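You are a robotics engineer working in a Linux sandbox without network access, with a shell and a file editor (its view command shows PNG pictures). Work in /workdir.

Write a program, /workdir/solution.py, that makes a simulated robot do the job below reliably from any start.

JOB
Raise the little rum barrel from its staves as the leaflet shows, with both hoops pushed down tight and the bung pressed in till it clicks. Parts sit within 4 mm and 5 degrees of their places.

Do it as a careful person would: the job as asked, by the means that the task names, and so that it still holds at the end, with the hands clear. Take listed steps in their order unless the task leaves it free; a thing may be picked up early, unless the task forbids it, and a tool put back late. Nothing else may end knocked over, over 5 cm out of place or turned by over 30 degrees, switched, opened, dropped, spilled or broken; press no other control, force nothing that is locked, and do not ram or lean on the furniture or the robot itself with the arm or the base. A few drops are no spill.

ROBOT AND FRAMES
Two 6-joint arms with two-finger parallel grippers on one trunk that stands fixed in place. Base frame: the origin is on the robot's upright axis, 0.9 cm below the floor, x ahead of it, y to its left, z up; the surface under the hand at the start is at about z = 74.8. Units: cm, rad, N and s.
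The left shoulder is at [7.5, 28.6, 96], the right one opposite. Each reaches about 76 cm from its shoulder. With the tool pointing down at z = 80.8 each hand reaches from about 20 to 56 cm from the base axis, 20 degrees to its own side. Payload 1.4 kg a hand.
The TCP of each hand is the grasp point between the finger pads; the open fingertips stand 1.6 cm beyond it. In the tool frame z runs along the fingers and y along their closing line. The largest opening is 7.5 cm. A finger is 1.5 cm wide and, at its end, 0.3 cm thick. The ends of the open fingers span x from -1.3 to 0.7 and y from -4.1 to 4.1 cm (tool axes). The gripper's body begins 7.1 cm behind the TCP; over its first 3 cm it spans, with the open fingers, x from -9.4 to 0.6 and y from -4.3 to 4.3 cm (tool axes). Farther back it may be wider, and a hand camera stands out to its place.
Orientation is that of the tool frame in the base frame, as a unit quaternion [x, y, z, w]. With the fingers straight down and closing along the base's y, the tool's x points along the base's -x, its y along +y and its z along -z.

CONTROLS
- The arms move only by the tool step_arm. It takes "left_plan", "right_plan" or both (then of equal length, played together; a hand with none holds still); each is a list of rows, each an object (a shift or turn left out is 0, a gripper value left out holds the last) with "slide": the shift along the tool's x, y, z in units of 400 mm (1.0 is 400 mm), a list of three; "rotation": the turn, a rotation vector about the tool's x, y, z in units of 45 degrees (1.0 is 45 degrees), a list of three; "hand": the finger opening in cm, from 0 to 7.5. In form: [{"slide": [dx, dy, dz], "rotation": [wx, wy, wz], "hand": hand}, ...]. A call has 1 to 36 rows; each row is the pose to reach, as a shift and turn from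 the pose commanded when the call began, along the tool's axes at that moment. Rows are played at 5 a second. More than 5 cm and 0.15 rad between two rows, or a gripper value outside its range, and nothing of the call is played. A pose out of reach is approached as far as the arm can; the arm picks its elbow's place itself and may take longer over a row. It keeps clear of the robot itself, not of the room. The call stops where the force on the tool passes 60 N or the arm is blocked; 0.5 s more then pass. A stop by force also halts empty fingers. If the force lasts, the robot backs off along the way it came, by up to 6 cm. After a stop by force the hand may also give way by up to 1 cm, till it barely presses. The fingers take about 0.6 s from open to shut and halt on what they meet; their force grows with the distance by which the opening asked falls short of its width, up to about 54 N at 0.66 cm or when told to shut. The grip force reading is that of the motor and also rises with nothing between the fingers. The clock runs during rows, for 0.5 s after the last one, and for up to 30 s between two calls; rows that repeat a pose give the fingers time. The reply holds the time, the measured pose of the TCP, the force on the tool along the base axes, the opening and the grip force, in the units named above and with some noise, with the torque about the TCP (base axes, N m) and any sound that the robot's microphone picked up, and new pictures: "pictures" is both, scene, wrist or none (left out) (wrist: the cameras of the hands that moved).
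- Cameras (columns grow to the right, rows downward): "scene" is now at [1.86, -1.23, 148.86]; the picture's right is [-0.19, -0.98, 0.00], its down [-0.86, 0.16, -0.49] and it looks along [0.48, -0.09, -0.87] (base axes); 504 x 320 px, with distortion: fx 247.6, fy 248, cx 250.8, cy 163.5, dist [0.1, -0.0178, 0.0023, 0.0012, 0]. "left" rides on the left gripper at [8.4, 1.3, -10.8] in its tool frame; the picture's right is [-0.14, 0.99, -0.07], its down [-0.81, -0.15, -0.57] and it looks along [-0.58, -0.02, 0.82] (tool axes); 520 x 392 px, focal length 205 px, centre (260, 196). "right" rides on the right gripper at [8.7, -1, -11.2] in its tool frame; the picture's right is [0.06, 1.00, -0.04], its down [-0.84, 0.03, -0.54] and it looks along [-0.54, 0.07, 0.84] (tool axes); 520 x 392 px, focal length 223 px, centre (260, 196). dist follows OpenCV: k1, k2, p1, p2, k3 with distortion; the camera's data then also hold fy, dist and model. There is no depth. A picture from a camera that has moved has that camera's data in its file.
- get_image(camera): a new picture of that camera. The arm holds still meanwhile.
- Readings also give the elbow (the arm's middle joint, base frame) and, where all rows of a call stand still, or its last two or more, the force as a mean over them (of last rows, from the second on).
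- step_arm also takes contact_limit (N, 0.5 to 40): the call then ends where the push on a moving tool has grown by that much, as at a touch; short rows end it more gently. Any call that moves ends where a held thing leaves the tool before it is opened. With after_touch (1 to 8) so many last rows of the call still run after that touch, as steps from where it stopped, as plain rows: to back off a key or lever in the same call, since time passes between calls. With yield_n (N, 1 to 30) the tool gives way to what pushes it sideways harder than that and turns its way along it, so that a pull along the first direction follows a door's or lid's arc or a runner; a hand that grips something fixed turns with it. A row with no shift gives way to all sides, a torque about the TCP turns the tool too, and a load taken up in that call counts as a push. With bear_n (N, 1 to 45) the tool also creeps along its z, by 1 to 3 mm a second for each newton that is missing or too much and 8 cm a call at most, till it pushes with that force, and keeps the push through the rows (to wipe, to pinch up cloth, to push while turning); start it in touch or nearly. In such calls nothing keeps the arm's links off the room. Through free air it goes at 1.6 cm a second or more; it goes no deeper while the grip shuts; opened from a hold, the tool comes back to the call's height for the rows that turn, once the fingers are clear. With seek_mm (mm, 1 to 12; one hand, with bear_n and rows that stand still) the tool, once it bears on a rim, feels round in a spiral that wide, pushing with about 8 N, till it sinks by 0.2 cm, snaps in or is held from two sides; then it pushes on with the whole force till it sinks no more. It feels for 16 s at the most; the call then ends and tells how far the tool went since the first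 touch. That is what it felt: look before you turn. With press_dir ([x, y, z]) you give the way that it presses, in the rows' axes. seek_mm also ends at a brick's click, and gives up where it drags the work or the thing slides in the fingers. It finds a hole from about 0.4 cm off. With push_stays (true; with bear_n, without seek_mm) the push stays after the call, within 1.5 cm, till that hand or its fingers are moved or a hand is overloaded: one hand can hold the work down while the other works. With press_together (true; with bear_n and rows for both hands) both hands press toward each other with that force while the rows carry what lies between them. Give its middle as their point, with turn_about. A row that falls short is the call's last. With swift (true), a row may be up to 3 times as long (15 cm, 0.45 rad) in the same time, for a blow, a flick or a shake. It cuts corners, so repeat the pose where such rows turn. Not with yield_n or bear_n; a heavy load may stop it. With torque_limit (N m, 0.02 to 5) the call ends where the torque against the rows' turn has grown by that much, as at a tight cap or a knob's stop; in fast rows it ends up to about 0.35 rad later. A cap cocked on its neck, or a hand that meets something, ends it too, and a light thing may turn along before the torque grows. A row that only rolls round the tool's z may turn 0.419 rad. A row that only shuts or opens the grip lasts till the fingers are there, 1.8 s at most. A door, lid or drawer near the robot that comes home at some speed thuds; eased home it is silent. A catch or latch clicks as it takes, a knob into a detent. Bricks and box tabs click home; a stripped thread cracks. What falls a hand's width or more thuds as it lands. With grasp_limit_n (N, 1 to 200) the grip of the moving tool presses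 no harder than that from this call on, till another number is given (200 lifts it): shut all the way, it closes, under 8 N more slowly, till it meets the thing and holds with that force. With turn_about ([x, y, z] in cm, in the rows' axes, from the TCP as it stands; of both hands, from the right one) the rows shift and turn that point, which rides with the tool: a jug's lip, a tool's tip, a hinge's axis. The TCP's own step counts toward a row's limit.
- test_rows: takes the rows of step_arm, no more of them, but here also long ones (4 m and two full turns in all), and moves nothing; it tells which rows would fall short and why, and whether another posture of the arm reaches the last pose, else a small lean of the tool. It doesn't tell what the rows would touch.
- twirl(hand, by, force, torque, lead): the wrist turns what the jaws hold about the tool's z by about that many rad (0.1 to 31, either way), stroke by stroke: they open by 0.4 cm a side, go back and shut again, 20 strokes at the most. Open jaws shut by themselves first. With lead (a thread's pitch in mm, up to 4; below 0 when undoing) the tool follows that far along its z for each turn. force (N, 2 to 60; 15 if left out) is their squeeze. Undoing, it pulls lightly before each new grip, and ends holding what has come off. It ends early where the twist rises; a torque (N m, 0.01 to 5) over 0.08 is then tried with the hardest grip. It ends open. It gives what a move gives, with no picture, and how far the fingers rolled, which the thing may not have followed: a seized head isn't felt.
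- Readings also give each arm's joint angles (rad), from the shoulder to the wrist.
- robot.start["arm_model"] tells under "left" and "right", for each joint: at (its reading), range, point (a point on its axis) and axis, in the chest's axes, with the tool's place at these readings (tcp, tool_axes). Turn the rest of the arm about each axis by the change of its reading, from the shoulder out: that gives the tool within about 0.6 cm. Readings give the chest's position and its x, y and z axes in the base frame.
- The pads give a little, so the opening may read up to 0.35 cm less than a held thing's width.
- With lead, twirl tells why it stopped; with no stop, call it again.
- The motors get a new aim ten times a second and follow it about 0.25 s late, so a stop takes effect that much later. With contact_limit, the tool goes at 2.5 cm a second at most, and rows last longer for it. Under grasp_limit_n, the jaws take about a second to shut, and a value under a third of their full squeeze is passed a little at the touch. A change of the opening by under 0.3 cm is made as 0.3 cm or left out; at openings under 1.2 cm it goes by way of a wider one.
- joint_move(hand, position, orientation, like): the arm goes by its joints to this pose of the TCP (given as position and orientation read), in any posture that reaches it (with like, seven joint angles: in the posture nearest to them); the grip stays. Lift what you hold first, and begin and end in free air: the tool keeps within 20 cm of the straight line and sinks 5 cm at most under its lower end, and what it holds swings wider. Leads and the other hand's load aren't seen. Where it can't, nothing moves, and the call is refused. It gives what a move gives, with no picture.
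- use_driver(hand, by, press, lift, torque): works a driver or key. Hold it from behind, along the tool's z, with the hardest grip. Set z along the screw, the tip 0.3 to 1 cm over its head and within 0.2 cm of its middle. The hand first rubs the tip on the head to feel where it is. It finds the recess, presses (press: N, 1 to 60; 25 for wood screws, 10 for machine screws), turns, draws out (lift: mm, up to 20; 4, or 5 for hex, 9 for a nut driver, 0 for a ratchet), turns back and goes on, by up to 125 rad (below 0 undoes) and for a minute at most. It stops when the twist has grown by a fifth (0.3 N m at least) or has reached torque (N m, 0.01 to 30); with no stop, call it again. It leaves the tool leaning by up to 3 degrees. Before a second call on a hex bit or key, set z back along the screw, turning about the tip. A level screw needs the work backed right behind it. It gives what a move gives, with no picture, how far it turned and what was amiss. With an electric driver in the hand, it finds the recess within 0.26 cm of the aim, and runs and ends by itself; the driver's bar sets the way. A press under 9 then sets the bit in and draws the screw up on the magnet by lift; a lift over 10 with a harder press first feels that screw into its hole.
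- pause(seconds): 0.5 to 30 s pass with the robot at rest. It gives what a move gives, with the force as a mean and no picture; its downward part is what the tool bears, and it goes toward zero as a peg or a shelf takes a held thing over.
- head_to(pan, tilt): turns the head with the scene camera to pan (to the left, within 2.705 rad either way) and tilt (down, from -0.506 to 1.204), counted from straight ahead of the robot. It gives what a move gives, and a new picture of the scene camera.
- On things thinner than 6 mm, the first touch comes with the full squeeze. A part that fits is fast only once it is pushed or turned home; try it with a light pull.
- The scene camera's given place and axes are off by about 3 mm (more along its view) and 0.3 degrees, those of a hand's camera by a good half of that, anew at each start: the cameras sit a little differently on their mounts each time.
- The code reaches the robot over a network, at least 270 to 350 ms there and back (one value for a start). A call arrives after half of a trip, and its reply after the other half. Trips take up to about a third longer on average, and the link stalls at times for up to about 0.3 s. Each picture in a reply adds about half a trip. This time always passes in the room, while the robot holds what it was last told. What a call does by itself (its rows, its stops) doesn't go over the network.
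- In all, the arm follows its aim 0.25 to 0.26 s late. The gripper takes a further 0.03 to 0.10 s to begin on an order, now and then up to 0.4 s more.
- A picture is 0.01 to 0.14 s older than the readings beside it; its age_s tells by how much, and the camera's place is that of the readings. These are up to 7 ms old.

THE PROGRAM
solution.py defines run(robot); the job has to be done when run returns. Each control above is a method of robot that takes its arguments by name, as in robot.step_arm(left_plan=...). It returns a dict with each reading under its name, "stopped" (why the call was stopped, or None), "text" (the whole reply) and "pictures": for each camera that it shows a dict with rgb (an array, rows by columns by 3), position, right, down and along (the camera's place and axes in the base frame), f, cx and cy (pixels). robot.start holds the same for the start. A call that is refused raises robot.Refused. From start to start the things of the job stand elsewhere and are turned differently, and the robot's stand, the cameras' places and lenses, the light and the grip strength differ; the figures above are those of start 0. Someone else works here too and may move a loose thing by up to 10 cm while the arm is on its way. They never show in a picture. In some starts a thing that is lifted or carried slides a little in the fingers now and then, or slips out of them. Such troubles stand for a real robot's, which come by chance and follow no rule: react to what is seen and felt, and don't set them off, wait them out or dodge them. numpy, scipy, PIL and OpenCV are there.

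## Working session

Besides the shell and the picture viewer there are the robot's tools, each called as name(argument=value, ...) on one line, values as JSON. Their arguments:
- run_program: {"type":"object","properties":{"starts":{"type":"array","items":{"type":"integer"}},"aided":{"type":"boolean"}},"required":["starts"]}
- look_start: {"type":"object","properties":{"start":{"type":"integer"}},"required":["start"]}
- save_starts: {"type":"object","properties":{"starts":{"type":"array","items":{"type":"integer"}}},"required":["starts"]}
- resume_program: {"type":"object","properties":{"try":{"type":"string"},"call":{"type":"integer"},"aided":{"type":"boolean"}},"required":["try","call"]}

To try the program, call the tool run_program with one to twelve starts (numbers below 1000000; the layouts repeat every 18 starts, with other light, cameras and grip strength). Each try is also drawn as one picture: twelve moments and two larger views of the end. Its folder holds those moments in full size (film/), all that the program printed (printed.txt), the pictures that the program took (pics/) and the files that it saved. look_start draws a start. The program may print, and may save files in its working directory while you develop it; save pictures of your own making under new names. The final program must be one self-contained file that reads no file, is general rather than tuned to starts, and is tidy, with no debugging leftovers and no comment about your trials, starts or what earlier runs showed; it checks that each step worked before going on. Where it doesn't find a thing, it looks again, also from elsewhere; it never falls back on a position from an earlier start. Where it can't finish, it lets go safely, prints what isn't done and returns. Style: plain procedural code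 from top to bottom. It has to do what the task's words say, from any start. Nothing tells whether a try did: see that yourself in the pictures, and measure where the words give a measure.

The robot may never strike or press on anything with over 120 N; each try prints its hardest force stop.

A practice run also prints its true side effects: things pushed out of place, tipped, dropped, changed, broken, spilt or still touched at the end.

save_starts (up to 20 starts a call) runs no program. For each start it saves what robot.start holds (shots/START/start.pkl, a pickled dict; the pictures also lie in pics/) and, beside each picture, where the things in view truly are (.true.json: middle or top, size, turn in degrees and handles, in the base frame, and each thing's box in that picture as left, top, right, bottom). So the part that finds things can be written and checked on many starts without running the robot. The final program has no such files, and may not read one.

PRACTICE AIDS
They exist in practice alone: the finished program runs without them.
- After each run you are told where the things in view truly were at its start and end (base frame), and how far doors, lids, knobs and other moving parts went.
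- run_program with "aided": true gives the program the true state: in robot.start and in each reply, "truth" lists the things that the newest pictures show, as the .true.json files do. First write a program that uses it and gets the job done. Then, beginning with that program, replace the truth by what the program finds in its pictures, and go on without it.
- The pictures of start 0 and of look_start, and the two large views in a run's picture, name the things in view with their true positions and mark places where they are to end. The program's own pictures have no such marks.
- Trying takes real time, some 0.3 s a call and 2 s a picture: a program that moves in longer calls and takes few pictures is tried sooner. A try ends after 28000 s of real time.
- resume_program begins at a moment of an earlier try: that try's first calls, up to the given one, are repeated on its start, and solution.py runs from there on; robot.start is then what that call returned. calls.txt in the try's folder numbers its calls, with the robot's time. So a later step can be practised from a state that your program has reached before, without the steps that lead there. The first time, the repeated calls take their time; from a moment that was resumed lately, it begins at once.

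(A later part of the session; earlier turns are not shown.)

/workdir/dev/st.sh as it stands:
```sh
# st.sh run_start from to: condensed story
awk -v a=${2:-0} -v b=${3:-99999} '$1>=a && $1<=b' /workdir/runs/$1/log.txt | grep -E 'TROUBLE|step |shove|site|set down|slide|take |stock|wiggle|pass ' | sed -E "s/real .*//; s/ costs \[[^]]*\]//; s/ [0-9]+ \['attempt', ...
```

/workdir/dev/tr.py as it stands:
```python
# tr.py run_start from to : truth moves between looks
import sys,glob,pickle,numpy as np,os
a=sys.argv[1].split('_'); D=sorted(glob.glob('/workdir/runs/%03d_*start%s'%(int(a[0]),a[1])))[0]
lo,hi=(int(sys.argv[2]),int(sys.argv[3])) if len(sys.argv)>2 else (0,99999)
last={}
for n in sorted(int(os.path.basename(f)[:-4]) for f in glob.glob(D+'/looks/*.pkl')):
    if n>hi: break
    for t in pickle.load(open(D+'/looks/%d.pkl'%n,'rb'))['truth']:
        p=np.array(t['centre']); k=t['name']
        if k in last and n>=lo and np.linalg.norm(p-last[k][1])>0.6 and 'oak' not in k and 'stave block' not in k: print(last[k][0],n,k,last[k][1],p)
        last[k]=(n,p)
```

```bash
cd /workdir && cat src/6_finding.py
```

```text
# ---------------------------------------------------------------- finding the things

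STAVES = ("oak stave", "tap stave")
KINDS = (["foot", "leaflet"] + ["stave block"] * 2 + ["head"] + ["oak stave"] * 8
         + ["bung block", "wide hoop", "small hoop", "bung"])
ROUND = ("wide hoop", "small hoop", "bung")
YAW_RANGE = {"foot": 0.4, "head": 0.4, "bung block": 0.8, "leaflet": 0.6, "stave block": 1.6} | dict.fromkeys(ROUND, 0.01)
FROM_EDGE = {kind: shape["radius"] / 5 for kind, shape in SHAPES.items()} | {"leaflet": -6}      # of the table, at least
END_FOR_END = spin(EX, np.pi)
BOTH_WAYS = (pose(), END_FOR_END)
CELL = 0.5
IN_SHADE = np.array([STEEL, WALNUT, FELT, FELT, FELT, WALNUT, FELT, PAPER])     # what each paint may look like there
LEVEL, ANY_WAY = np.array([0.01, 0.01, 0.15, 1.2, 1.2, 0.15]), np.array([0.2, 0.2, 0.15, 0.8, 0.8, 0.6])


def known(w, *but):
    return [thing for thing in w["things"] if thing["T"] is not None and not any(thing is other for other in but)]


def loose(w, *kinds):
    return [thing for thing in known(w) if thing["kind"] in kinds and thing["seat"] is None]


def the(w, kind):
    return next(thing for thing in w["things"] if thing["kind"] == kind)


def site_of(w):
    """Where on the table the foot stands, or last stood."""
    foot = the(w, "foot")
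    return (foot["was"] if foot["T"] is None else foot["T"])[:2, 3]


def skin(w, thing):
    return apply(thing["T"], w["size"] * SHAPES[thing["kind"]]["skin"])


def find_table(w, views):
    """Notes the table's tone in each camera, and for each cell of the plan how far inside the table's edge it is."""
    for hand, arm in w["arms"].items():
        seen = [plan_view(view, tones(view["smooth"]), w["table"], 1.0)[plan_view(view, bluish(view), w["table"], 1.0) > 0]
                for view in views if view["hand"] == hand]
        arm["table tone"] = np.median(np.concatenate(seen), 0)
    bare = layer(views, [likeness(w, view)[TABLE] * view["clear"] for view in views], w["table"]) > 0.4
    _, patches, facts, _ = cv2.connectedComponentsWithStats(cv2.morphologyEx(bare.astype(np.uint8), cv2.MORPH_OPEN, np.ones((3, 3))))
    top = np.zeros(bare.shape, np.uint8)
    cv2.fillConvexPoly(top, cv2.convexHull(cv2.findNonZero(np.uint8((patches > 0) & (facts[patches, -1] > 300)))), 1)
    w["inside"] = CELL * (cv2.distanceTransform(top, cv2.DIST_L2, 5) - cv2.distanceTransform(1 - top, cv2.DIST_L2, 5))


def inside_table(w, points):
    return sample(w["inside"] + 99, (points[..., 1::-1] - AREA[0, ::-1]) / CELL) - 99


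def layer(views, images, height):
    """The mean, from 0 to 1, of what the views' images show at each cell of the plan at this height."""
    total, count = sum(plan_view(view, cv2.merge([image, 255 * view["clear"]]), height, CELL).astype(np.float32)
                       for view, image in zip(views, images)).transpose(2, 0, 1)
    return total / (count + 100)


def painted(w, view, things):
    """The paint that each pixel of the view should show."""
    outlines, planes, paints = faces_in_view(w, view, things)
    image = np.full(view["clear"].shape, TABLE, np.uint8)
    for face in np.argsort(dot(planes, rays(view, outlines.mean(1)))):
        cv2.fillConvexPoly(image, np.round(outlines[face]).astype(np.int32), int(paints[face]))
    return image


def unexplained(w, view, things, covered):
    """The view's likeness to each paint and, as a last layer, the pixels that these things don't account for.

    Where they may be covered, they account only for the pixels that have their colour."""
    like, paint = likeness(w, view), painted(w, view, things)
    done = paint != TABLE
    if covered:
        done &= (np.take_along_axis(like, np.minimum(paint, PAPER)[None], 0)[0] > 60) | (paint > PAPER)
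    free = view["clear"] > cv2.morphologyEx(np.uint8(done), cv2.MORPH_CLOSE, np.ones((5, 5)))
    return np.r_[np.where(free, like, np.minimum(like, 70) * view["clear"]), free[None]]


def probes(w, kind, turn, count):
    """Points on the side of a thing that is up when it is turned so, with their normals, paints and weights."""
    shape = SHAPES[kind]
    normal, paint = shape["normal"][shape["skin face"]], shape["paint"][shape["skin face"]]
    usable = (paint < BRASS) & (True if turn is None else (normal @ turn[2] > 0.1) & (shape["skin"] @ turn[2] < 8.5))
    paints = np.unique(paint[usable])
    picks = [w["dice"].choice(np.flatnonzero(usable & (paint == one)), count // len(paints)) for one in paints]
    weight = np.concatenate([np.full(len(pick), np.sqrt(np.sum(usable & (paint == one)))) for one, pick in zip(paints, picks)])
    picks = np.concatenate(picks)
    return w["size"] * shape["skin"][picks], normal[picks], paint[picks], weight / weight.sum()


def attitudes(kind):
    """The ways in which such a thing may lie: its turn, and how far above the table."""
    if kind in STAVES:
        return [(spin(EY, np.pi / 2 + pitch) @ spin(EZ, roll), lift) for roll in (0, -0.6, 0.6, -1.2, 1.2, -1.9, 1.9, np.pi)
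                for pitch, lift in ((0, 0), (0, 1.5), (0, 3), (0.2, 0), (0.2, 1.5), (0.4, 0))]
    if kind.endswith("block"):
        return [(pose(), 0), (spin(EY, np.pi / 2), 0), (spin(EY, np.pi), 0)]
    return [(pose(), 0)] + [(spin(EY, tilt), 0) for tilt in (1.11, np.pi / 2) if kind == "bung"]


def rough_places(w, views, images, kind, count):
    """The poses on the table at which the colours in all views agree best with such a thing."""
    paints = [paint for paint in np.unique(SHAPES[kind]["paint"]) if paint < BRASS]
    heights = np.arange(0, 8.5, 0.75)
    volume = np.pad([[layer(views, [image[paint] for image in images], w["table"] + height) for height in heights]
                     for paint in paints], ((0, 0), (0, 0), (60, 60), (60, 60)))
    steps = np.array(volume.strides) // volume.itemsize
    likely = cv2.dilate(volume.max((0, 1))[60:-60, 60:-60], np.ones([27 if kind in HOOPS else 17] * 2)) > 0.4
    cells = np.argwhere(likely & (w["inside"] > FROM_EDGE[kind]))
    cells = cells[(cells % (1 if kind in ROUND else 2) == 0).all(1)]
    best, poses = np.zeros(len(cells)), np.zeros((len(cells), 4, 4))
    for attitude, lift in attitudes(kind):
        body = apply(attitude, w["size"] * SHAPES[kind]["skin"])
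        points, _, paint, weight = probes(w, kind, attitude[:3, :3], 120 if kind == "leaflet" else 36)
        points = apply(attitude, points)
        beside = np.repeat(points, 8, 0) + 2 * unit(w["dice"].normal(size=(8 * len(points), 3)) * [1, 1, 0])
        beside = w["dice"].choice(beside[cKDTree(body[:, :2]).query(beside[:, :2])[0] > 0.6], len(points) // 2)
        points, weight = np.r_[points, beside], np.r_[weight, np.full(len(beside), -0.6 / len(beside))]
        paint = np.searchsorted(paints, np.r_[paint, np.full(len(beside), paint[weight.argmax()])])
        most = YAW_RANGE.get(kind, 3.14) if attitude[2, 2] ** 2 > 0.9 else 3.14
        for yaw in np.arange(-most, most, np.pi / 18):
            T = shift(0, 0, lift - body[:, 2].min()) @ spin(EZ, yaw)
            x, y, z = np.round(apply(T, points) / [CELL, CELL, heights[1]]).astype(int).T
            score = volume.ravel()[((cells + 60) @ steps[2:])[:, None] + np.c_[paint, z.clip(0, len(heights) - 1), x, y] @ steps] @ weight.astype(np.float32)
            poses[score > best], best = T @ attitude, np.maximum(score, best)
    poses[:, :3, 3] += np.c_[AREA[0] + CELL * cells, np.full(len(cells), w["table"])]
    return list(poses[peaks(cells, best, 0.15, count)])


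def peaks(cells, scores, least, count):
    chosen = []
    while len(chosen) < count and scores.max(initial=0) > least:
        chosen.append(scores.argmax())
        scores = scores * (norm(cells - cells[chosen[-1]]) * CELL > 3)
    return chosen


def standing_places(w, views, images):
    """Poses of staves that seem to stand on end."""
    wood = [image[[OAK, CHAR, WALNUT, FELT]].max(0) for image in images]
    tall = np.mean([cv2.dilate(layer(views, wood, w["table"] + height), np.ones((2, 2))) for height in (4, 7, 10, 13)], 0)
    cells, probe, places = np.argwhere(w["inside"] > 2), probes(w, "oak stave", None, 160), []
    for cell in cells[peaks(cells, (tall - 0.5 * cv2.blur(tall, (21, 21)))[w["inside"] > 2], 0.42, 3)]:
        yaw, out, aside = grid(np.arange(0, 6.2, 0.3), [-0.3, 0.5, 1.3], [-1, 0, 1])
        poses = shift(*AREA[0] + CELL * cell, w["table"] + 8.2) @ spin(EZ, yaw) @ shift(out, aside)
        scores = colour_scores(w, views, images, "oak stave", poses, probe)
        places += [poses[scores.argmax()]] if scores.max() > 0.3 else []
    slot, yaw = grid(BLOCK_SLOTS, [-np.pi / 2, np.pi / 2])
    slots = {"stave block": shift(0, w["size"] * slot) @ spin(EZ, yaw) @ shift(*w["size"] * np.array([1.31, 0, 7])) @ spin(EY, 0.03),
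             "foot": stave_seat(w, np.arange(0, 8, 0.5 if the(w, "foot")["seat"] is None else 1), lean=0.02)}
    for poses in [thing["T"] @ slots[thing["kind"]] for thing in known(w) if thing["kind"] in slots and thing["T"][2, 2] > 0.9]:
        places += list(poses[colour_scores(w, views, images, "oak stave", poses, probe) > 0.3])
    return places


def colour_scores(w, views, images, kind, poses, probe):
    """For each pose, from 0 to 1: how well the pictures show the thing's paints there, and other ones around it."""
    shape, turns = SHAPES[kind], poses[:, :3, :3].transpose(0, 2, 1)
    points, normals, paint, weight = probe
    rim = np.linspace(0, len(shape["edge"]) - 1, 100).astype(int)
    rim_normals = shape["normal"][shape["edge faces"][:, rim]]
    points = apply(poses, np.r_[points, w["size"] * shape["edge"][rim] + 0.5 * unit(rim_normals.sum(0))]).astype(np.float32)
    normals, rim_normals = (normals @ turns).astype(np.float32), (rim_normals[:, None] @ turns).astype(np.float32)
    paint = np.r_[paint, shape["paint"][shape["edge faces"][0, rim]]]
    shaded = np.where(np.pad(normals[..., 2] < 0.45, ((0, 0), (0, 100))), IN_SHADE[paint], paint)
    sums = np.array([[0], [0.05], [1], [2]]) + np.zeros(len(poses))
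    for view, image in zip(views, images):
        sight = points - view["T"][:3, 3].astype(np.float32)
        u, v = np.moveaxis(np.clip(pixels(view, sight @ view["T"][:3, :3].astype(np.float32)) + 0.5, 0,
                                   np.array(image.shape[:0:-1]) - 1).astype(int), -1, 0)
        like, clear = np.maximum(image[paint, v, u], image[shaded, v, u]) / np.float32(255), image[-1, v, u]
        shown = np.maximum(-dot(unit(sight[:, :-100]), normals), 0) * np.maximum(clear[:, :-100], 0.15)
        outline = np.not_equal(*(dot(rim_normals, sight[:, -100:]) < 0)) * clear[:, -100:]
        sums += [shown * np.where(clear, like, 0.3)[:, :-100] @ weight, shown @ weight, dot(outline, like[:, -100:]), outline.sum(1)]
    return sums[0] / sums[1] * (1 - 0.7 * sums[2] / sums[3])


def search_colours(w, views, images, thing, spread):
    """Moves a thing, by about this spread, to where its colours fit best. Gives that score."""
    probe = probes(w, thing["kind"], None, 160)
    middle, scatter = np.zeros(6), np.eye(6)
    for _ in range(8):
        tries = w["dice"].multivariate_normal(middle, scatter, 80)
        poses = pose(spin(tries[:, :3] * spread[:3])[:, :3, :3] @ thing["T"][:3, :3], thing["T"][:3, 3] + tries[:, 3:] * spread[3:])
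        scores = colour_scores(w, views, images, thing["kind"], poses, probe)
        good = tries[np.argsort(0.002 * dot(tries, tries) - scores)[:12]]
        middle, scatter = good.mean(0), 0.8 * (good - middle).T @ (good - middle) / len(good) + 0.1 * scatter
    thing["T"] = nudged(thing["T"], middle * spread)
    return scores.max()


def views_of(views, point, count):
    """The numbers of the views that show this place best."""
    around = point + 4 * np.transpose(grid([-1, 0, 1], [-1, 0, 1], [0]))
    merit = np.array([sample(view["clear"], pixels(view, apply(inverse(view["T"]), around))).mean()
                      / norm(view["T"][:3, 3] - point) for view in views])
    return [k for k in np.argsort(-merit)[:count] if merit[k] >= 0.3 * merit.max()]


def overlap(w, thing, other):
    """The share of a thing's skin that lies on the other's."""
    return np.mean(cKDTree(skin(w, other)).query(skin(w, thing)[::5], distance_upper_bound=0.5)[0] < 0.5)


def floating(w, thing, others, gap):
    """Whether a thing would lie neither well on the table, within this gap, nor on or near any of the others."""
    own = skin(w, thing)[::5]
    return (inside_table(w, thing["T"][:3, 3]) < FROM_EDGE[thing["kind"]] and thing["kind"] != "leaflet"
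            or own[:, 2].min() > w["table"] + gap and all(cdist(own, skin(w, other)[::3]).min() > 1 for other in others))


def try_place(w, views, images, kind, T, others, spread):
    """Fits such a thing from this rough pose on. Its merit tells how well colours and edges bear it out."""
    guess = {"kind": kind, "T": T}
    chosen = views_of(views, T[:3, 3], 7)
    views, images = [views[k] for k in chosen], [images[k] for k in chosen]
    guess["colour"] = search_colours(w, views, images, guess, spread)
    others = [other for other in others if norm(other["T"][:3, 3] - T[:3, 3]) < 25]
    guess["support"] = settle(w, views, guess, others, (16, 10, 5) if kind == "leaflet" else (8, 5, 3, 2), spread)
    guess["merit"] = (guess["colour"] + 2 * guess["support"]) / 3 + 0.2 * (kind == "leaflet")
    return guess


def find_things(w, views, kinds, keenness=0):
    """Looks in these views for such things whose place is not known; the keener, the more places it tries."""
    for kind in dict.fromkeys(kinds):
        lost = [thing for thing in w["things"] if thing["T"] is None and thing["kind"] == kind]
        if not lost:
            continue
        images = [unexplained(w, view, known(w), kind != "bung") for view in views]
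        for image in images if keenness else ():
            image[OAK:-1] = np.maximum(image[OAK:-1], (255 - image[TABLE]) // 4 * (1 + keenness) * image[-1])
        places = rough_places(w, views, images, kind, len(lost) + 3 + 5 * keenness)
        if kind in STAVES:
            places = standing_places(w, views, images) + places
        if kind == "bung":
            places += [shift(*apply(T, 1.8 * EZ)[:2], w["table"]) for T in places if T[2, 2] < 0.9]
        if kind in SEAT_HEIGHTS and the(w, "foot")["T"] is not None and "was" in lost[0]:
            poses = on_the_way_down(w, kind, 5 if kind == "wide hoop" else 1.6, lost[0]["was"])
            places += list(poses[np.argsort(-colour_scores(w, views, images, kind, poses, probes(w, kind, None, 160)))[:4]])
        if kind == "leaflet":
            places = [T @ pose(np.eye(3) * scale / w["size"]) for T in places[:2] for scale in (1.0, 1.05, 1.1)]
        places += [thing["was"] @ shift(*step * (EZ if kind in STAVES else EY)) for thing in lost if "was" in thing
                   for step in (0, -2.5, 2.5)]
        guesses = []
        for T in places:
            if kind in ("leaflet", "bung") or sum(guess["merit"] > 0.72 for guess in guesses) < len(lost):
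                guess = try_place(w, views, images, kind, T, known(w), LEVEL if T[2, 2] > 0.9 and T[2, 3] < w["table"] + 5 or kind not in PARTS else ANY_WAY)
                twins = [other for other in guesses + known(w) if overlap(w, guess, other) > 0.3 and other.get("seat") != "head"]
                if all(guess["merit"] > twin.get("merit", np.inf) for twin in twins):
                    guesses = [other for other in guesses if not any(other is twin for twin in twins)] + [guess]
        for guess in guesses:
            others = known(w) + [other for other in guesses if other is not guess and other["merit"] > 0.5]
            guess["merit"] -= 0.3 * floating(w, guess, others, 1.5 + 1.5 * keenness)
        guesses.sort(key=lambda guess: -guess["merit"])
        w["dbg"].append((kind, [(g["colour"], g["support"], g.get("margin", 0)) for g in guesses]))  # DEV
        for thing, guess in zip(lost, guesses):
            if guess["merit"] > 0.6 - 0.05 * keenness:
                put(w, thing, guess["T"], [0.02] * 3 + [0.3] * 3)
                if "was" in thing and norm(thing["was"][:3, 3] - thing["T"][:3, 3]) > 2.5:
                    thing["missed"].clear()


def end_signs(w, views, thing):
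    """By how much a stave fits the views better as it is believed to be than end for end."""
    views = [views[k] for k in views_of(views, thing["T"][:3, 3], 7)]
    others = [other for other in known(w, thing) if norm(other["T"][:3, 3] - thing["T"][:3, 3]) < 25]
    same, turned = (settle(w, views, {"kind": "oak stave", "T": thing["T"] @ turn}, others, (4, 2, 2), ANY_WAY / 3) for turn in BOTH_WAYS)
    return same - turned


def put(w, thing, T, spread):
    """Believes the thing to be at this pose, give or take the spread."""
    thing["T"], hand = T, holder(w, thing)
    forget(w, thing["terms"], spread)
    if hand:
        w["arms"][hand]["grip"] = inverse(tool(w, hand)) @ T


def lose(thing):
    thing.update(was=thing["T"], T=None, seat=None, sought=0, ends=0, tap=np.zeros(2), kind=thing["kind"].replace("tap", "oak"))


def tap_signs(w, views, things):
    """For each of these staves, both ways round: how often the views show brass where its tap would be, less how often none."""
    points = np.concatenate([apply(thing["T"] @ turn, w["size"] * TAP_POINTS) for thing in things for turn in BOTH_WAYS])
    plain = [thing | {"kind": thing["kind"].replace("tap", "oak")} for thing in known(w)]
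    signs = -10.0 * (points[:, 2] < w["table"] - 0.6) * (inside_table(w, points) > 0)
    for view in views:
        ahead, eye = apply(inverse(view["T"]), points), view["T"][:3, 3]
        spots = pixels(view, ahead)
        depth, _ = first_hits(view, faces_in_view(w, view, plain), spots)
        behind = eye + (points - eye) * (w["table"] - eye[2]) / np.minimum(points[:, 2:] - eye[2], -0.01)
        paint, tone = painted(w, view, plain), tones(view["smooth"]) - w["arms"][view["hand"]]["table tone"]
        bare, oak = (sample(cv2.erode(np.uint8(paint == one), np.ones((7, 7))), spots) for one in (TABLE, OAK))
        warmth = sample(cv2.dilate(tone @ np.float32([0, 0.4, 1]), np.ones((3, 3))), spots)
        glints = sample(cv2.morphologyEx(tone[..., 0], cv2.MORPH_GRADIENT, np.ones((5, 5))), spots)
        brass = np.where(oak, np.minimum(2 * glints - 0.5, 0.5), np.clip(5 * (warmth - 0.3), -1, bare * (inside_table(w, behind) > 2)))
        signs += sample(view["clear"], spots) * (depth > ahead[:, 2]) * (ahead[:, 2] > 2) * brass
    return signs.reshape(len(things), 2, -1).mean(2)


def study_staves(w, views, things):
    """Adds what the views tell about which way round these staves are and which has the tap. Tells whether a belief changed."""
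    changed, things = False, [thing for thing in things if thing["kind"] in STAVES]
    for thing, signs in zip(things, tap_signs(w, views, things) if things else ()):
        thing["tap"] = thing["tap"] + signs
        thing["ends"] += end_signs(w, views, thing) + 0.1 * signs.clip(0, 2) @ [1, -1]
        if thing["ends"] < 0:
            put(w, thing, thing["T"] @ END_FOR_END, ANY_WAY / 4)
            thing["ends"], thing["tap"], changed = -thing["ends"], thing["tap"][::-1], True
    staves = [thing for thing in known(w) if thing["kind"] in STAVES]
    for thing in staves:
        kind = STAVES[bool(thing is max(staves, key=lambda one: one["tap"][0]) and (thing["tap"][0] > -1 or len(staves) == 8))]
        thing["kind"], changed = kind, changed or kind != thing["kind"]
    say("  study", *["%s %d %.1f/%.1f" % (t["kind"][0], 100 * t["ends"], *t["tap"]) for t in things]) if DEV.get("live") else 0  # DEV
    return changed


def take_stock(w, views):
    """Checks the things against these views, and finds those that are missing or have been moved."""
    for keenness in range(4):
        fit_world(w, views, (4, 2), PLAY, 60)
        for thing in known(w, the(w, "leaflet")):
            least = 0.35 if thing["seat"] is not None else 0.5 if thing["kind"] in HOOPS else 0.73
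            if keenness < 2 and thing["support"] < least and thing["shown"] > 40 and not holder(w, thing):
                lose(thing)
        if keenness == 3 or len(known(w)) == len(KINDS):
            break
        find_things(w, views, KINDS, keenness)
    study_staves(w, views, loose(w, *STAVES))


def find_size(w, views):
    """Finds the size that the parts come in, from the staves."""
    find_things(w, views, ["oak stave"])
    forget(w, [SIZE_TERM], 0.05)
    fit_world(w, views, (8, 6, 4, 3), PLAY / 3, 45)
    for thing in known(w):
        lose(thing)
```

```bash
cd /workdir && cat dev/r1.py dev/hooks.py && sh dev/st.sh 044_start82 0 120 200 | head -60
```

```text
RESUME = None
MOST_TROUBLES = 7
def run(robot):
    w = dev_world(robot, RESUME)
    try:
        if not RESUME: get_bearings(w)
        build(w)
        say('LEFT', [s[0] for s in steps_left(w)])
        if not steps_left(w):
            for hand in HANDS: attempt(w, withdraw, hand)
        snap(w, 'end')
    except Exception:
        say(traceback.format_exc())


# ---- development hooks
import pickle, time, sys, traceback, glob
DEV = dict(n=0, t0=time.time(), log=None, truth=[], clock=0)
np.set_printoptions(precision=2, suppress=True, linewidth=200)
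def say(*a):
    if DEV['log'] is None: DEV['log'] = open('log.txt', 'w', buffering=1) if DEV.get('live') else sys.stdout
    print(DEV['n'], *[('%.2f' % x if isinstance(x, (float, np.floating)) else np.array(x) if isinstance(x, list) and x and isinstance(x[0], (float, np.floating)) else x) for x in a], file=DEV['log'])
class Counting:
    def __init__(self, robot): self._r = robot
    def __getattr__(self, k):
        v = getattr(self._r, k)
        if k in ('start', 'Refused'): return v
        def call(**kw):
            r = v(**kw)
            DEV['n'] += 1
            DEV['clock'] = r.get('clock', DEV['clock'])
            if r.get('pictures') and r.get('truth'): DEV['truth'] = r['truth']
            return r
        return call
def dev_reply(w, hand, reply):
    arm = w['arms'][hand]
    extra = [l for l in reply['text'].split('\n') if l.strip() and not l.startswith(('left_', 'right_', 'left joints', 'right joints', 'chest', 'head', 'clock'))]
    extra = [l for l in extra if 'played' not in l or reply['stopped']]
    err = 1000 * (arm['read'] - arm['aim']) if 'aim' in arm else np.zeros(6)
    if DEV.get('live'):
        with open('moves.pkl', 'ab') as f: pickle.dump(dict(n=DEV['n'], hand=hand, cmd=DEV.get('cmd'), aim=arm.get('aim'), read=arm['read'], F=reply[hand + '_wrist_force'], M=reply[hand + '_ft_torque'], held=arm['held'] and arm['held']['kind'], grip=arm.get('grip'), stopped=reply['stopped']), f)
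    say('     .', hand[0], tool(w, hand)[:3, 3], 'op', arm['opening'], 'F', np.round(reply[hand + '_wrist_force']).astype(int), 'e', np.round(err).astype(int), *extra)
def dev_overlay(w, view, sc=2):
    things = [t for t in known(w) if t['kind'] != 'leaflet' and in_sight(view, t, 60)]
    im = cv2.resize(view['rgb'][..., ::-1], None, fx=sc, fy=sc, interpolation=cv2.INTER_CUBIC); F = faces_in_view(w, view, things)
    for t in things:
        m = edge_matches(w, view, F, t, 2)
        if m:
            ok = (m['quality'] * (abs(m['offset']) < 1)).max(1) > .15
            for p, o in zip(m['spots'], ok): cv2.circle(im, tuple(np.round(((p + .5) * sc - .5) * 4).astype(int)), 4, (0, 255, 0) if o else (255, 0, 255), -1, cv2.LINE_8, 2)
    return im
def dev_look(w, views):
    if DEV.get('live'):
        os.makedirs('looks', exist_ok=True)
        pickle.dump(dict(size=w['size'], table=w['table'], inside=w['inside'].astype(np.float16), things=w['things'], arms=w['arms'], truth=DEV['truth'], doubt=w['doubt'].astype(np.float32),
                         views=[{k: v[k] for k in ('hand', 'f', 'centre', 'T', 'read', 'way', 'terms', 'call')} for v in views]), open('looks/%d.pkl' % DEV['n'], 'wb'))
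    eye = views[0]['T'][:3, 3]
    near = sorted([t for t in known(w) if t.get('shown', 0) > 20], key=lambda t: norm(t['T'][:3, 3] - eye) - 99 * bool(holder(w, t)) - 10 * (t['kind'] == 'foot'))[:5]
    say('    look', ''.join(v['hand'][0] for v in views), ' '.join('%s%s %d/%d' % ('*' * bool(holder(w, t)), t['kind'][:4], 100 * t['support'], t['shown']) for t in near))
def snap(w, tag):
    say('SNAP', tag, 'real %d s, clock %d, cpu %d, size %.3f' % (time.time() - DEV['t0'], DEV['clock'], time.process_time(), w['size']))
    if DEV.get('live'): pickle.dump({k: v for k, v in w.items() if k not in ('robot', 'grips')}, open('snap%d.pkl' % DEV['n'], 'wb'))
def dev_world(robot, resume=None):
    DEV['live'] = True
    robot = Counting(robot)
    if resume:
        w = pickle.load(open(glob.glob('/workdir/runs/%s*/snap%d.pkl' % resume)[0], 'rb')); w['robot'] = robot; DEV['n'] = resume[1]
    else: w = new_world(robot)
    w['dbg'] = []; w['grips'] = {}
    w.setdefault('gathered', 0); w.setdefault('clicked', False)
    for a in w['arms'].values(): a.setdefault('trim', np.zeros(3))
    for t in w['things']: t.setdefault('missed', []); t.setdefault('ends', 0); t.setdefault('tap', np.array([5.0 * (t['kind'] == 'tap stave'), 0]))
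    if not resume: pickle.dump((robot.start, robot.start.get('truth')), open('start.pkl', 'wb'))
    return w
TOP = GROOVE_HEIGHT + 2 * STAVE_END
def rel(w, kind):
    T = inverse(the(w, 'foot')['T']) @ the(w, kind)['T']
    say('REL', kind, T[:3, 3], 'z/size %.2f' % (T[2, 3] / w['size']), 'tilt', np.degrees(T[:2, 2]), 'sup %.2f' % the(w, kind)['support'])
def leans(w):
    F = the(w, 'foot')['T']
    say('LEANS', np.array([np.degrees(difference(inverse(F @ stave_seat(w, t['seat'])) @ t['T'], pose())[:2]) for t in sorted([t for t in w['things'] if t['kind'] in STAVES and t['seat'] is not None], key=lambda t: t['seat'])]).T.round(1).tolist())
38 stock foot:89 stav:94 stav:88 head:96 tap :94 o88 o93 o91 o83 o58 o61 o52 bung:90 wide:75 smal:84 bung:95
38 SNAP step foot 
38 site [ 43. -10.] []
38 slide foot [ 49.71 -12.33] [ 43. -10.] 0.60 right 0.84
56 TROUBLE the foot is not where it was thought to be ['ready_foot place_foot slide_foot confirm']
56 SNAP step foot 
```

```bash
cd /workdir && cat src/5_fitting.py && cat dev/takes3.py && python3 dev/takes3.py 041 044 | tail -60
```

```text
# ---------------------------------------------------------------- fitting shapes to the edges in pictures

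def cut_at_lens(quads):
    """Draws the corners that lie behind the camera along their edges to just before it."""
    before, after = np.roll(quads, 1, 1), np.roll(quads, -1, 1)
    run = np.where(before[..., 2:] > after[..., 2:], before, after) - quads
    return quads + run * np.clip((1.1 - quads[..., 2:]) / np.maximum(run[..., 2:], 1e-6), 0, 1)


def turned_faces(view, shape, T, size):
    """A body's faces that are turned to the camera: their outlines in the picture, planes and paints."""
    T = inverse(view["T"]) @ T
    quads, normal = apply(T, size * shape["quads"].reshape(-1, 3)).reshape(-1, 4, 3), shape["normal"] @ T[:3, :3].T
    reach = dot(normal, quads[:, 0] + quads[:, 2]) / 2
    quads = cut_at_lens(quads) if quads[..., 2].min() < 1 else quads
    front = (reach < 0) & (quads[..., 2].min(1) > 1)
    return pixels(view, quads[front]), normal[front] / reach[front, None], shape["paint"][front]


def faces_in_view(w, view, things, more=None):
    faces = [turned_faces(view, SHAPES[thing["kind"]], thing["T"], w["size"]) for thing in things]
    return [np.concatenate(column) for column in zip(more or view["other hand"], *faces)]


def first_hits(view, faces, spots):
    """Depth and paint of the nearest face behind each spot of the picture."""
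    depth, seen = np.full(len(spots), np.inf), np.full(len(spots), TABLE)
    low, high = faces[0].min(1).astype(np.float32), faces[0].max(1).astype(np.float32)
    near = np.flatnonzero(((low < spots.max(0, initial=0)) & (high > spots.min(0, initial=9999))).all(1))
    u, v = spots.astype(np.float32).T[..., None]
    spot, face = np.nonzero((u > low[near, 0]) & (u < high[near, 0]) & (v > low[near, 1]) & (v < high[near, 1]))
    outline, plane, paint = (column[near[face]] for column in faces)
    x, y = (outline - spots[spot, None]).T
    inside = np.flatnonzero((x * np.roll(y, -1, 0) <= y * np.roll(x, -1, 0) + 1e-6).all(0))
    distance = 1 / dot(plane[inside], rays(view, spots[spot[inside]]))
    order = np.argsort(-distance)
    depth[spot[inside][order]], seen[spot[inside][order]] = distance[order], paint[inside][order]
    return depth, seen


def edge_matches(w, view, faces, thing, reach):
    """For the points of a thing's edges that the view should show: the picture's edges within reach across them."""
    shape, T = SHAPES[thing["kind"]], inverse(view["T"]) @ thing["T"]
    points = apply(T, w["size"] * shape["edge"])
    facing = dot((shape["normal"] @ T[:3, :3].T)[shape["edge faces"]], points) < 0
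    spots = pixels(view, points)
    keep = np.flatnonzero(((facing[0] != facing[1]) | (facing[0] & shape["crease"])) & (points[:, 2] > 2)
                          & (sample(view["clear"], spots) > 0))
    if len(keep) < 4:
        return None
    along = unit(pixels(view, points[keep] + 0.01 * shape["edge way"][keep] @ T[:3, :3].T) - spots[keep])
    points, spots, across = points[keep], spots[keep], along @ [[0, 1], [-1, 0]]
    depth, paint = (column.reshape(2, -1) for column in first_hits(view, faces, np.r_[spots - 0.3 * across, spots + 0.3 * across]))
    keep = (depth.max(0) > points[:, 2] - 0.25) & (paint < BRASS).all(0)
    if keep.sum() < 4:
        return None
    points, spots, along, across, paint = points[keep], spots[keep], along[keep], across[keep], paint[:, keep]
    sight, eye = points @ view["T"][:3, :3].T, view["T"][:3, 3]
    before_room = (paint == TABLE).any(0) & (inside_table(w, eye + sight * (w["table"] - eye[2]) / np.minimum(sight[:, 2:], -0.01)) < 0)
    steps = np.arange(-reach - 1.5, reach + 1.6, 0.5)
    line = spots[:, None] + steps[:, None] * across[:, None]
    colour = sum(sample(view["smooth"], line + side * along[:, None]) for side in (-1.2, 0, 1.2)) / 3
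    sharp = norm(colour[:, 2:] - colour[:, :-2])
    tone = tones(colour) * CONTRAST
    jump = tone[:, 4:] - tone[:, :-4]
    palette = PALETTE * CONTRAST
    plain = before_room | (paint[0] == paint[1]) | (paint == STEEL).any(0) & (paint != OAK).all(0)
    agree = np.where(plain[:, None], 0.6, np.clip(0.4 + dot(unit(jump), unit(palette[paint[1]] - palette[paint[0]])[:, None]), 0, 1))
    before, here, after = sharp[:, :-2], sharp[:, 1:-1], sharp[:, 2:]
    quality = dot(jump, jump) / (dot(jump, jump) + 0.2 ** 2) * agree * (here > before) * (here >= after)
    quality *= sample(view["clear"], line[:, 2:-2])
    offset = steps[2:-2] + 0.25 * (after - before) / np.maximum(2 * here - before - after, abs(after - before) + 1e-6)
    best = np.argsort(-quality, 1)[:, :4]
    pull = np.c_[across, -dot(across, points[:, :2]) / points[:, 2]] * (view["f"] / points[:, 2:]) @ view["T"][:3, :3].T
    lever = apply(view["T"], points) - thing["T"][:3, 3]
    return {"offset": np.take_along_axis(offset, best, 1), "quality": np.take_along_axis(quality, best, 1),
            "by thing": np.c_[np.cross(lever, pull), pull], "by size": dot(lever, pull),
            "by camera": -np.c_[np.cross(sight, pull), pull], "plain": plain,
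            "trust": np.full(len(points), 1 / (2 + len(points) / 25)), "spots": spots}


def joined(matches):
    return {name: np.concatenate([match[name] for match in matches]) for name in matches[0]}


def best_change(found, slope, stiffness, drift, reach):
    """The change that lays the edge points on the picture's edges, its covariance, and how well each point fits."""
    change = np.zeros(len(drift))
    for blur in np.geomspace(reach / 2.5, max(reach / 6, 0.5), 5):
        miss = found["offset"] - (slope @ change)[:, None]
        chance = found["quality"] * np.exp(-0.5 * (miss / blur / 1.3) ** 2)
        share = chance / (chance.sum(1, keepdims=True) + 0.15) * found["trust"][:, None] / blur ** 2
        doubt = np.linalg.inv(slope.T * share.sum(1) @ slope + stiffness)
        change += doubt @ (slope.T @ dot(share, miss) - stiffness @ (drift + change))
    return change, doubt, chance.max(1)


def support(plain, fits):
    """The share of a thing's edges that the pictures show where they should be; faint edges count less."""
    weight = np.where(plain, 0.25, 1.0)
    return dot(weight, np.minimum(fits / 0.4, 1)) / (weight.sum() + 2)


def settle(w, views, thing, others, reaches, spread):
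    """Moves a thing to where its edges fit the views best, and gives their support there."""
    first, share, thing["shown"] = thing["T"], 0.0, 0
    rest = [faces_in_view(w, view, others) for view in views]
    for reach in reaches:
        matches = [edge_matches(w, view, faces_in_view(w, view, [thing], faces), thing, reach)
                   for view, faces in zip(views, rest)]
        if not any(matches):
            return 0.0
        found = joined([match for match in matches if match])
        change, _, fits = best_change(found, found["by thing"], np.diag(spread ** -2), difference(thing["T"], first), reach)
        thing["T"], thing["shown"], share = nudged(thing["T"], change), len(fits), support(found["plain"], fits)
    return share


def holder(w, thing):
    return next((hand for hand in HANDS if w["arms"][hand]["held"] is thing), None)


def thing_slopes(w, thing, count):
    """How a thing's pose changes with the world's terms; those of a held thing are its pose in the hand."""
    slopes, hand = np.zeros((6, count)), holder(w, thing)
    slopes[:, thing["terms"]] = np.eye(6)
    if hand:
        arm = w["arms"][hand]
        slopes[:, thing["terms"]] = np.kron(np.eye(2), tool(w, hand)[:3, :3])
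        slopes[:, ARM_TERMS[hand]] = jacobian(hand, joints(w, hand), thing["T"][:3, 3]) @ error_terms(w, hand, arm["read"], arm["way"])
    return slopes


def fit_world(w, views, reaches, play, distance):
    """Corrects the arms' errors, the parts' size and the poses of all things within this distance of the cameras.

    Each thing is left with the number of its edge points in view and with their support."""
    own = len(w["doubt"])
    count = own + 6 * len(views)
    stiffness = np.diag(np.r_[np.zeros(own), np.tile(play, len(views)) ** -2])
    stiffness[:own, :own] = np.linalg.inv(w["doubt"])
    drift = np.zeros(count)
    for reach in reaches:
        matches, slopes, moves = [], [], np.zeros((len(views), 6, count))
        for number, view in enumerate(views):
            moves[number][:, ARM_TERMS[view["hand"]]], moves[number][:, own + 6 * number + np.arange(6)] = camera_slopes(w, view)
            near = [thing for thing in known(w) if thing["kind"] != "leaflet" and in_sight(view, thing, distance)]
            faces = faces_in_view(w, view, near)
            for thing in near:
                match = edge_matches(w, view, faces, thing, reach)
                if match:
                    matches.append(match | {"owner": np.full(len(match["trust"]), thing["terms"][0])})
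                    slopes.append(match["by camera"] @ moves[number] + match["by thing"] @ thing_slopes(w, thing, count))
                    slopes[-1][:, SIZE_TERM] = match["by size"]
        for thing in w["things"]:
            thing["shown"], thing["support"] = 0, 0.0
        if not matches:
            return
        found = joined(matches)
        change, doubt, fits = best_change(found, np.concatenate(slopes), stiffness, drift, reach)
        drift += change
        w["doubt"] = (doubt + doubt.T)[:own, :own] / 2
        w["size"] *= 1 + change[SIZE_TERM]
        for view, move in zip(views, moves):
            view["T"] = nudged(view["T"], move @ change)
        for hand, arm in w["arms"].items():
            arm["errors"] += change[ARM_TERMS[hand]]
            if arm["held"]:
                arm["grip"] = nudged(arm["grip"], change[arm["held"]["terms"]])
        for thing in known(w):
            its = found["owner"] == thing["terms"][0]
            thing["T"] = nudged(thing["T"], change[thing["terms"]])
            thing["shown"], thing["support"] = its.sum(), support(found["plain"][its], fits[its])
        carry_along(w)


def in_sight(view, thing, distance):
    middle, radius = apply(inverse(view["T"]), thing["T"][:3, 3]), SHAPES[thing["kind"]]["radius"]
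    return norm(middle) < distance and (abs(middle[:2]) < middle[2] * view["centre"] / view["f"] + 1.5 * radius).all()
exec(open('/workdir/dev/ld.py').read())
import re
rows=[]
for f in sorted(sum([glob.glob('/workdir/runs/%s*/log.txt'%a) for a in sys.argv[1:]],[])):
    L=open(f).read().split('\n'); D=os.path.dirname(f)
    for i,l in enumerate(L):
        if re.match(r'\d+ take (oak|tap)',l) and l.endswith('6.00'):
            out='?'; n=None; op=None; ft=None
            for m in L[i+1:i+80]:
                if ' look ' in m and op is None: n=int(m.split()[0])
                if ' op ' in m and op is None and float(m.split(' op ')[1].split()[0])<3 and n: op=float(m.split(' op ')[1].split()[0])
                elif ' op ' in m and op is None: ft=np.array(re.search(r'\[([^]]*)\]',m).group(1).split(),float)
                if 'TROUBLE' in m and 'set_fingers' not in m: out=re.search('stayed|missed|slipped|not where|stopped|reach|free way|held up|$',m).group(0); break
                if 'SNAP held' in m: out='ok'; break
            if out not in('ok','missed','slipped'): continue
            w=pickle.load(open(D+'/looks/%d.pkl'%n,'rb')); A=[np.array(a.split(),float) for a in re.findall(r'\[([^]]*)\]',l)]; h='left' if ' left ' in l else 'right'
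            t=min([t for t in known(w) if t['kind'] in STAVES],key=lambda t:norm(t['T'][:3,3]-A[0])); T=tool(w,h)
            tips=apply(T,[[x,y,1.6] for y in(-3,3) for x in(-.6,.55)]); low=tips[np.argsort(tips[:,2])[:2]]; loc=apply(inverse(t['T']),low.mean(0))
            rim=apply(t['T'],w['size']*np.array([np.interp(loc[2]/w['size'],STAVE_SECTIONS[:,0],STAVE_SECTIONS[:,2])*np.cos(EIGHTH/2)-6,np.sign(loc[1])*2.3,loc[2]/w['size']]))
            zs=(inverse(t['T'])@T)[:3,2]
            rows.append((out,'%-7s %s:%s size %.2f z %5.1f tilt %.2f closing_z %.2f along(out+) %5.2f tip h %.2f/%.2f rim h %.2f slide %.1f dz %.2f op %s'%(out,D[-10:].replace('start',''),l.split()[0],w['size'],loc[2]/w['size'],-np.arcsin(T[2,2]),abs(T[2,1]),zs[2]*np.sign(loc[2]),*(low[:,2]-w['table']),rim[2]-w['table'],norm((ft-T[:3,3])[:2]),(ft-T[:3,3])[2],op)))
for r in sorted(rows): print(r[1])
missed  41_59:909 size 1.05 z  -6.3 tilt 0.64 closing_z 0.70 along(out+) -0.57 tip h 0.65/1.10 rim h 1.55 slide 1.6 dz -0.16 op 0.0
missed  41_63:1107 size 0.99 z  -6.6 tilt 0.63 closing_z 0.80 along(out+) -0.24 tip h 0.30/0.43 rim h 1.44 slide 2.1 dz -0.06 op 0.0
missed  41_70:615 size 0.99 z  -3.0 tilt 0.50 closing_z 0.87 along(out+)  0.10 tip h 0.20/0.27 rim h 0.84 slide 2.0 dz 0.00 op 0.0
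missed  44_72:180 size 1.07 z  -6.6 tilt 0.45 closing_z 0.90 along(out+)  0.10 tip h 0.37/0.44 rim h 1.21 slide 1.9 dz 0.03 op 0.0
missed  44_76:1321 size 0.94 z  -6.4 tilt 0.49 closing_z 0.79 along(out+) -0.56 tip h 0.15/0.60 rim h 0.77 slide 1.2 dz -0.07 op 0.0
missed  44_76:992 size 0.94 z  -6.6 tilt 0.80 closing_z 0.69 along(out+)  0.10 tip h -0.03/-0.01 rim h 0.78 slide 1.6 dz 0.04 op 0.0
missed  44_79:1009 size 0.96 z  -6.5 tilt 0.64 closing_z 0.80 along(out+)  0.10 tip h 0.59/0.67 rim h 1.40 slide 2.1 dz -0.16 op 0.0
missed  44_79:727 size 0.96 z  -5.6 tilt 0.77 closing_z 0.69 along(out+)  0.25 tip h 0.22/0.44 rim h 1.17 slide 1.7 dz -0.09 op 0.0
missed  44_79:788 size 0.96 z   5.0 tilt 0.79 closing_z 0.69 along(out+)  0.10 tip h 0.27/0.41 rim h 1.21 slide 1.7 dz -0.07 op 0.0
missed  44_79:856 size 0.96 z  -5.2 tilt 0.60 closing_z 0.82 along(out+) -0.26 tip h 0.65/0.78 rim h 0.80 slide 1.3 dz -0.05 op 0.0
missed  44_79:996 size 0.96 z  -6.4 tilt 0.50 closing_z 0.87 along(out+)  0.11 tip h 0.37/0.45 rim h 1.33 slide 2.3 dz -0.04 op 0.0
missed  44_80:54 size 0.97 z  -6.5 tilt 0.75 closing_z 0.70 along(out+) -0.25 tip h 0.22/0.48 rim h 0.97 slide 1.4 dz -0.04 op 0.0
missed  44_84:838 size 0.94 z   6.1 tilt 0.34 closing_z 0.90 along(out+)  0.57 tip h 0.33/0.67 rim h 0.93 slide 1.5 dz -0.09 op 0.57
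missed  44_86:769 size 1.07 z   3.9 tilt 0.79 closing_z 0.70 along(out+) -0.25 tip h 0.80/0.91 rim h 1.58 slide 1.4 dz -0.13 op 0.0
ok      41_57:554 size 1.00 z  -6.5 tilt 0.65 closing_z 0.80 along(out+) -0.09 tip h 0.55/0.60 rim h 1.50 slide 2.2 dz -0.22 op 1.36
ok      41_59:775 size 1.05 z   4.1 tilt 0.61 closing_z 0.80 along(out+) -0.10 tip h 1.69/1.91 rim h 2.54 slide 1.7 dz -0.06 op 1.25
ok      41_62:199 size 0.97 z  -2.0 tilt 1.10 closing_z 0.45 along(out+)  0.10 tip h 2.98/3.08 rim h 3.75 slide 2.1 dz -0.28 op 0.72
ok      41_62:744 size 0.97 z   6.1 tilt 0.42 closing_z 0.85 along(out+)  0.26 tip h 2.00/2.38 rim h 3.03 slide 2.4 dz -0.03 op 1.38
ok      41_62:851 size 0.97 z   5.9 tilt 0.49 closing_z 0.88 along(out+)  0.10 tip h 0.30/0.34 rim h 1.04 slide 2.2 dz -0.15 op 1.45
ok      41_63:1188 size 0.99 z  -6.5 tilt 0.47 closing_z 0.89 along(out+) -0.25 tip h 0.37/0.48 rim h 1.47 slide 2.3 dz 0.04 op 1.22
ok      41_63:919 size 0.99 z  -6.4 tilt 0.57 closing_z 0.84 along(out+)  0.10 tip h 0.36/0.36 rim h 1.18 slide 1.6 dz -0.11 op 1.01
ok      41_69:911 size 0.99 z  -4.9 tilt 0.68 closing_z 0.76 along(out+)  0.24 tip h 0.34/0.53 rim h 1.11 slide 1.6 dz 0.18 op 0.98
ok      41_70:406 size 0.99 z  -6.4 tilt 0.77 closing_z 0.70 along(out+) -0.25 tip h 0.55/0.73 rim h 1.49 slide 1.5 dz -0.32 op 1.22
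ok      44_72:1022 size 1.07 z  -6.4 tilt 0.57 closing_z 0.82 along(out+)  0.25 tip h 0.71/0.89 rim h 1.25 slide 1.3 dz -0.12 op 1.09
ok      44_72:747 size 1.07 z  -6.6 tilt 0.62 closing_z 0.80 along(out+)  0.25 tip h 0.74/0.94 rim h 1.71 slide 2.1 dz 0.05 op 1.3
ok      44_74:876 size 1.02 z  -6.5 tilt 0.50 closing_z 0.87 along(out+)  0.25 tip h 0.43/0.49 rim h 1.09 slide 2.3 dz -0.02 op 1.36
ok      44_76:1244 size 0.94 z  -6.6 tilt 0.50 closing_z 0.87 along(out+)  0.25 tip h 0.13/0.20 rim h 0.75 slide 2.0 dz -0.10 op 1.08
ok      44_78:782 size 1.02 z  -6.7 tilt 0.43 closing_z 0.90 along(out+)  0.25 tip h 0.40/0.55 rim h 1.21 slide 1.9 dz -0.03 op 1.26
ok      44_80:119 size 0.97 z  -6.5 tilt 0.42 closing_z 0.90 along(out+)  0.25 tip h 0.77/0.93 rim h 1.14 slide 1.4 dz -0.26 op 1.19
ok      44_80:321 size 0.97 z   6.1 tilt 0.57 closing_z 0.82 along(out+)  0.25 tip h 0.43/0.65 rim h 1.08 slide 1.4 dz -0.08 op 1.33
ok      44_83:755 size 0.99 z  -6.4 tilt 0.70 closing_z 0.76 along(out+)  0.10 tip h 0.28/0.37 rim h 1.20 slide 1.8 dz -0.13 op 1.19
ok      44_84:103 size 0.94 z   0.6 tilt 0.50 closing_z 0.87 along(out+) -0.10 tip h 2.56/2.59 rim h 1.54 slide 0.1 dz -0.09 op 0.0
ok      44_84:898 size 0.94 z  -6.6 tilt 0.50 closing_z 0.88 along(out+)  0.10 tip h 0.13/0.21 rim h 1.31 slide 2.2 dz 0.15 op 1.16
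ok      44_85:609 size 0.98 z  -6.8 tilt 0.66 closing_z 0.78 along(out+) -0.24 tip h 0.68/0.83 rim h 1.29 slide 1.7 dz -0.15 op 1.07
ok      44_85:720 size 0.98 z   6.0 tilt 0.39 closing_z 0.92 along(out+) -0.25 tip h 0.30/0.43 rim h 0.84 slide 2.0 dz 0.18 op 1.41
ok      44_86:601 size 1.07 z  -5.5 tilt 0.43 closing_z 0.90 along(out+) -0.25 tip h 1.62/1.78 rim h 2.57 slide 2.3 dz -0.01 op 1.23
ok      44_86:859 size 1.07 z  -4.4 tilt 0.50 closing_z 0.88 along(out+)  0.10 tip h 0.74/0.81 rim h 1.44 slide 2.1 dz -0.28 op 0.93
slipped 44_79:647 size 0.95 z  -6.5 tilt 0.44 closing_z 0.85 along(out+)  0.56 tip h 0.26/0.61 rim h 1.15 slide 1.9 dz -0.00 op 0.74
slipped 44_84:755 size 0.94 z  -6.5 tilt 0.35 closing_z 0.90 along(out+)  0.56 tip h 0.18/0.48 rim h 0.86 slide 1.4 dz -0.01 op 0.78
```

```bash
cd /workdir && awk '$1>=38 && $1<=58' runs/044_start82/log.txt | cut -c1-200; python3 dev/tr.py 44_82 38 60 | cut -c1-220 | head -30; cat dev/lk.py | head -30
```

```text
38   study t 21 2.5/-1.1 o 8 -10.0/-10.4 o 5 -10.0/-10.8 o 5 -10.5/-10.7 o 5 -9.4/-10.2 o 0 -6.5/-4.2 o 0 -2.0/-1.9 o 0 -2.1/-2.1
38     look lllllllllrrrrrrrrr tap  94/574 foot 89/2577 head 96/530 oak  91/787 stav 94/1012
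38 stock foot:89 leaf:0 stav:94 stav:88 head:96 tap :94 oak :88 oak :93 oak :91 oak :83 oak :58 oak :61 oak :52 bung:90 wide:75 smal:84 bung:95
38 SNAP step foot real 208 s, clock 41, cpu 52, size 0.997
38 site [ 43. -10.] []
38 slide foot [ 49.71 -12.33] [ 43. -10.] 0.60 right 0.84
39      . r [ 46.87 -19.24  83.7 ] op 2.06 F [-1  0  1] e [-2  4 -4  7  0  0]
41     look r foot 89/311 stav 76/79 stav 85/88 oak  86/55 wide 65/79
42      . r [ 47.95 -18.57  81.11] op 2.06 F [-6 -1  0] e [  1   3 -10   9  -1   1]
43     look r foot 87/281 stav 79/70 stav 93/70 oak  91/52 wide 65/52
43   steer right miss 0.12 [-0.06  0.1  -0.04] [-0.01  0.14  0.01] [0. 0. 0.]
44      . r [ 48.6  -18.26  79.29] op 2.06 F [-6 -1  1] e [ 1 -2 -1 -2  1 -3]
45     look r foot 85/259 stav 79/64 stav 93/58 oak  88/41 wide 60/32
45   steer right miss 0.20 [-0.15  0.11 -0.08] [-0.11 -0.4  -0.23] [-0.01 -0.01 -0.01]
46      . r [ 48.49 -18.28  79.3 ] op 2.06 F [ 2 -1  1] e [ 0 -4  0  2  3  2]
47     look r foot 86/256 stav 79/61 stav 93/58 oak  91/40 wide 63/34
47   steer right miss 0.11 [-0.03  0.07 -0.08] [ 0.  -0.1 -0.1] [-0.01 -0.01 -0.01]
48      . r [ 48.42 -18.26  79.28] op 0.29 F [ 0 -1  1] e [-1 -3 -1  6  2  9]
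49      . r [ 45.29 -15.64  79.72] op 0.29 F [-3 -1 -3] e [ -1 -11   2   2  -8   2]
50      . r [ 45.56 -15.63  79.59] op 0.29 F [-1 -2 -2] e [-1 -9 -1 -5 -4  4]
51     look r *foot 86/257 stav 87/61 tap  90/23 oak  87/33 stav 79/67
51   steer right miss 0.59 [ 0.17 -0.24  0.41] [-0.64 -0.53  0.35] [-0.13 -0.06 -0.2 ]
52      . r [ 45.6  -15.36  79.66] op 1.78 F [0 0 0] e [ -1  -7  -5  -5 -23   2]
53      . r [ 44.39 -16.49  82.49] op 1.78 F [ 0  1 -2] e [ -1   6  10   8 -11  -4]
54     look r foot 30/292 stav 86/72 head 85/25 tap  92/56 oak  88/39
55      . r [ 32.71 -43.04 106.35] op 1.78 F [-1  1 -2] e [  3  11 -11   9  12  -3]
56 TROUBLE the foot is not where it was thought to be 5 ['attempt', 'ready_foot', 'place_foot', 'slide_foot', 'confirm']
56 SNAP step foot real 266 s, clock 105, cpu 54, size 0.997
57      . l [ 35.56  28.35 101.52] op 0.00 F [ 0  1 -1] e [ -4 -11  15 -10   4 -14]
47 51 barrel foot [ 49.9 -12.1  76.8] [43.4 -9.8 77.1]
51 54 barrel foot [43.4 -9.8 77.1] [43.2 -9.1 75.6]
# lk.py run cols scale call[l|r][:x0,y0,x1,y1] ...
exec(open('/workdir/dev/ld.py').read())
def load_look(D,n):
    d=pickle.load(open(f'{D}/looks/{n}.pkl','rb')); w=dict(d,dice=np.random.default_rng(0),dbg=[]); w['doubt']=w['doubt'].astype(float); V=[]; w['inside']=d['inside'].astype(np.float32) if 'inside' in d else pickle.load(open(glob.glob(D+'/snap*')[0],'rb'))['inside']
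    for v in d['views']:
        calls=[int(l.split()[0]) for l in open(D+'/calls.txt') if 'get_image' in l]; F=sorted(glob.glob(D+'/pics/*.png'),key=lambda f:int(f.split('/')[-1].split('_')[0]))
        rgb=cv2.imread(F[calls.index(v['call']-int(os.environ.get('K',0)))-len(calls)])[...,::-1]
        V.append(new_view(w,v['hand'],dict(rgb=rgb,f=v['f'],cx=v['centre'][0]+.5,cy=v['centre'][1]+.5))|v)
    return w,V
def rundir(s): 
    a=s.split('_'); return sorted(glob.glob('/workdir/runs/%03d_*%s'%(int(a[0]),'start'+a[1] if len(a)>1 else '')))[0]
if __name__=='__main__':
    D=rundir(sys.argv[1]); ims=[]; sc=float(sys.argv[3])
    for a in sys.argv[4:]:
        a,_,crop=a.partition(':'); n=int(a.rstrip('lr-')); w,V=load_look(D,n)
        for v in V:
            if a.rstrip('-')[-1] in 'lr' and v['hand'][0]!=a.rstrip('-')[-1]: continue
            im=dev_overlay(w,v,sc) if a[-1]!='-' else cv2.resize(v['rgb'][...,::-1],None,fx=sc,fy=sc,interpolation=cv2.INTER_CUBIC)
            if crop: c=[int(sc*int(x)) for x in crop.split(',')]; im=im[c[1]:c[3],c[0]:c[2]].copy()
            cv2.putText(im,str(n)+v['hand'][0],(3,14),0,.5,(0,255,255)); ims.append(im)
    sheet(ims,int(sys.argv[2]))
```

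```bash
cd /workdir && ls runs/044_start82/looks | sort -n | tr '\n' ' '; python3 dev/lk.py 44_82 2 1.3 51 54- && ls runs/044_start82/film
```

```text
38.pkl 41.pkl 43.pkl 45.pkl 47.pkl 51.pkl 54.pkl 121.pkl 186.pkl 248.pkl 313.pkl 379.pkl 444.pkl 509.pkl 00_0s.png
01_35s.png
02_93s.png
03_132s.png
04_196s.png
05_310s.png
06_397s.png
07_560s.png
08_799s.png
09_1063s.png
10_1181s.png
11_1336s.png
```

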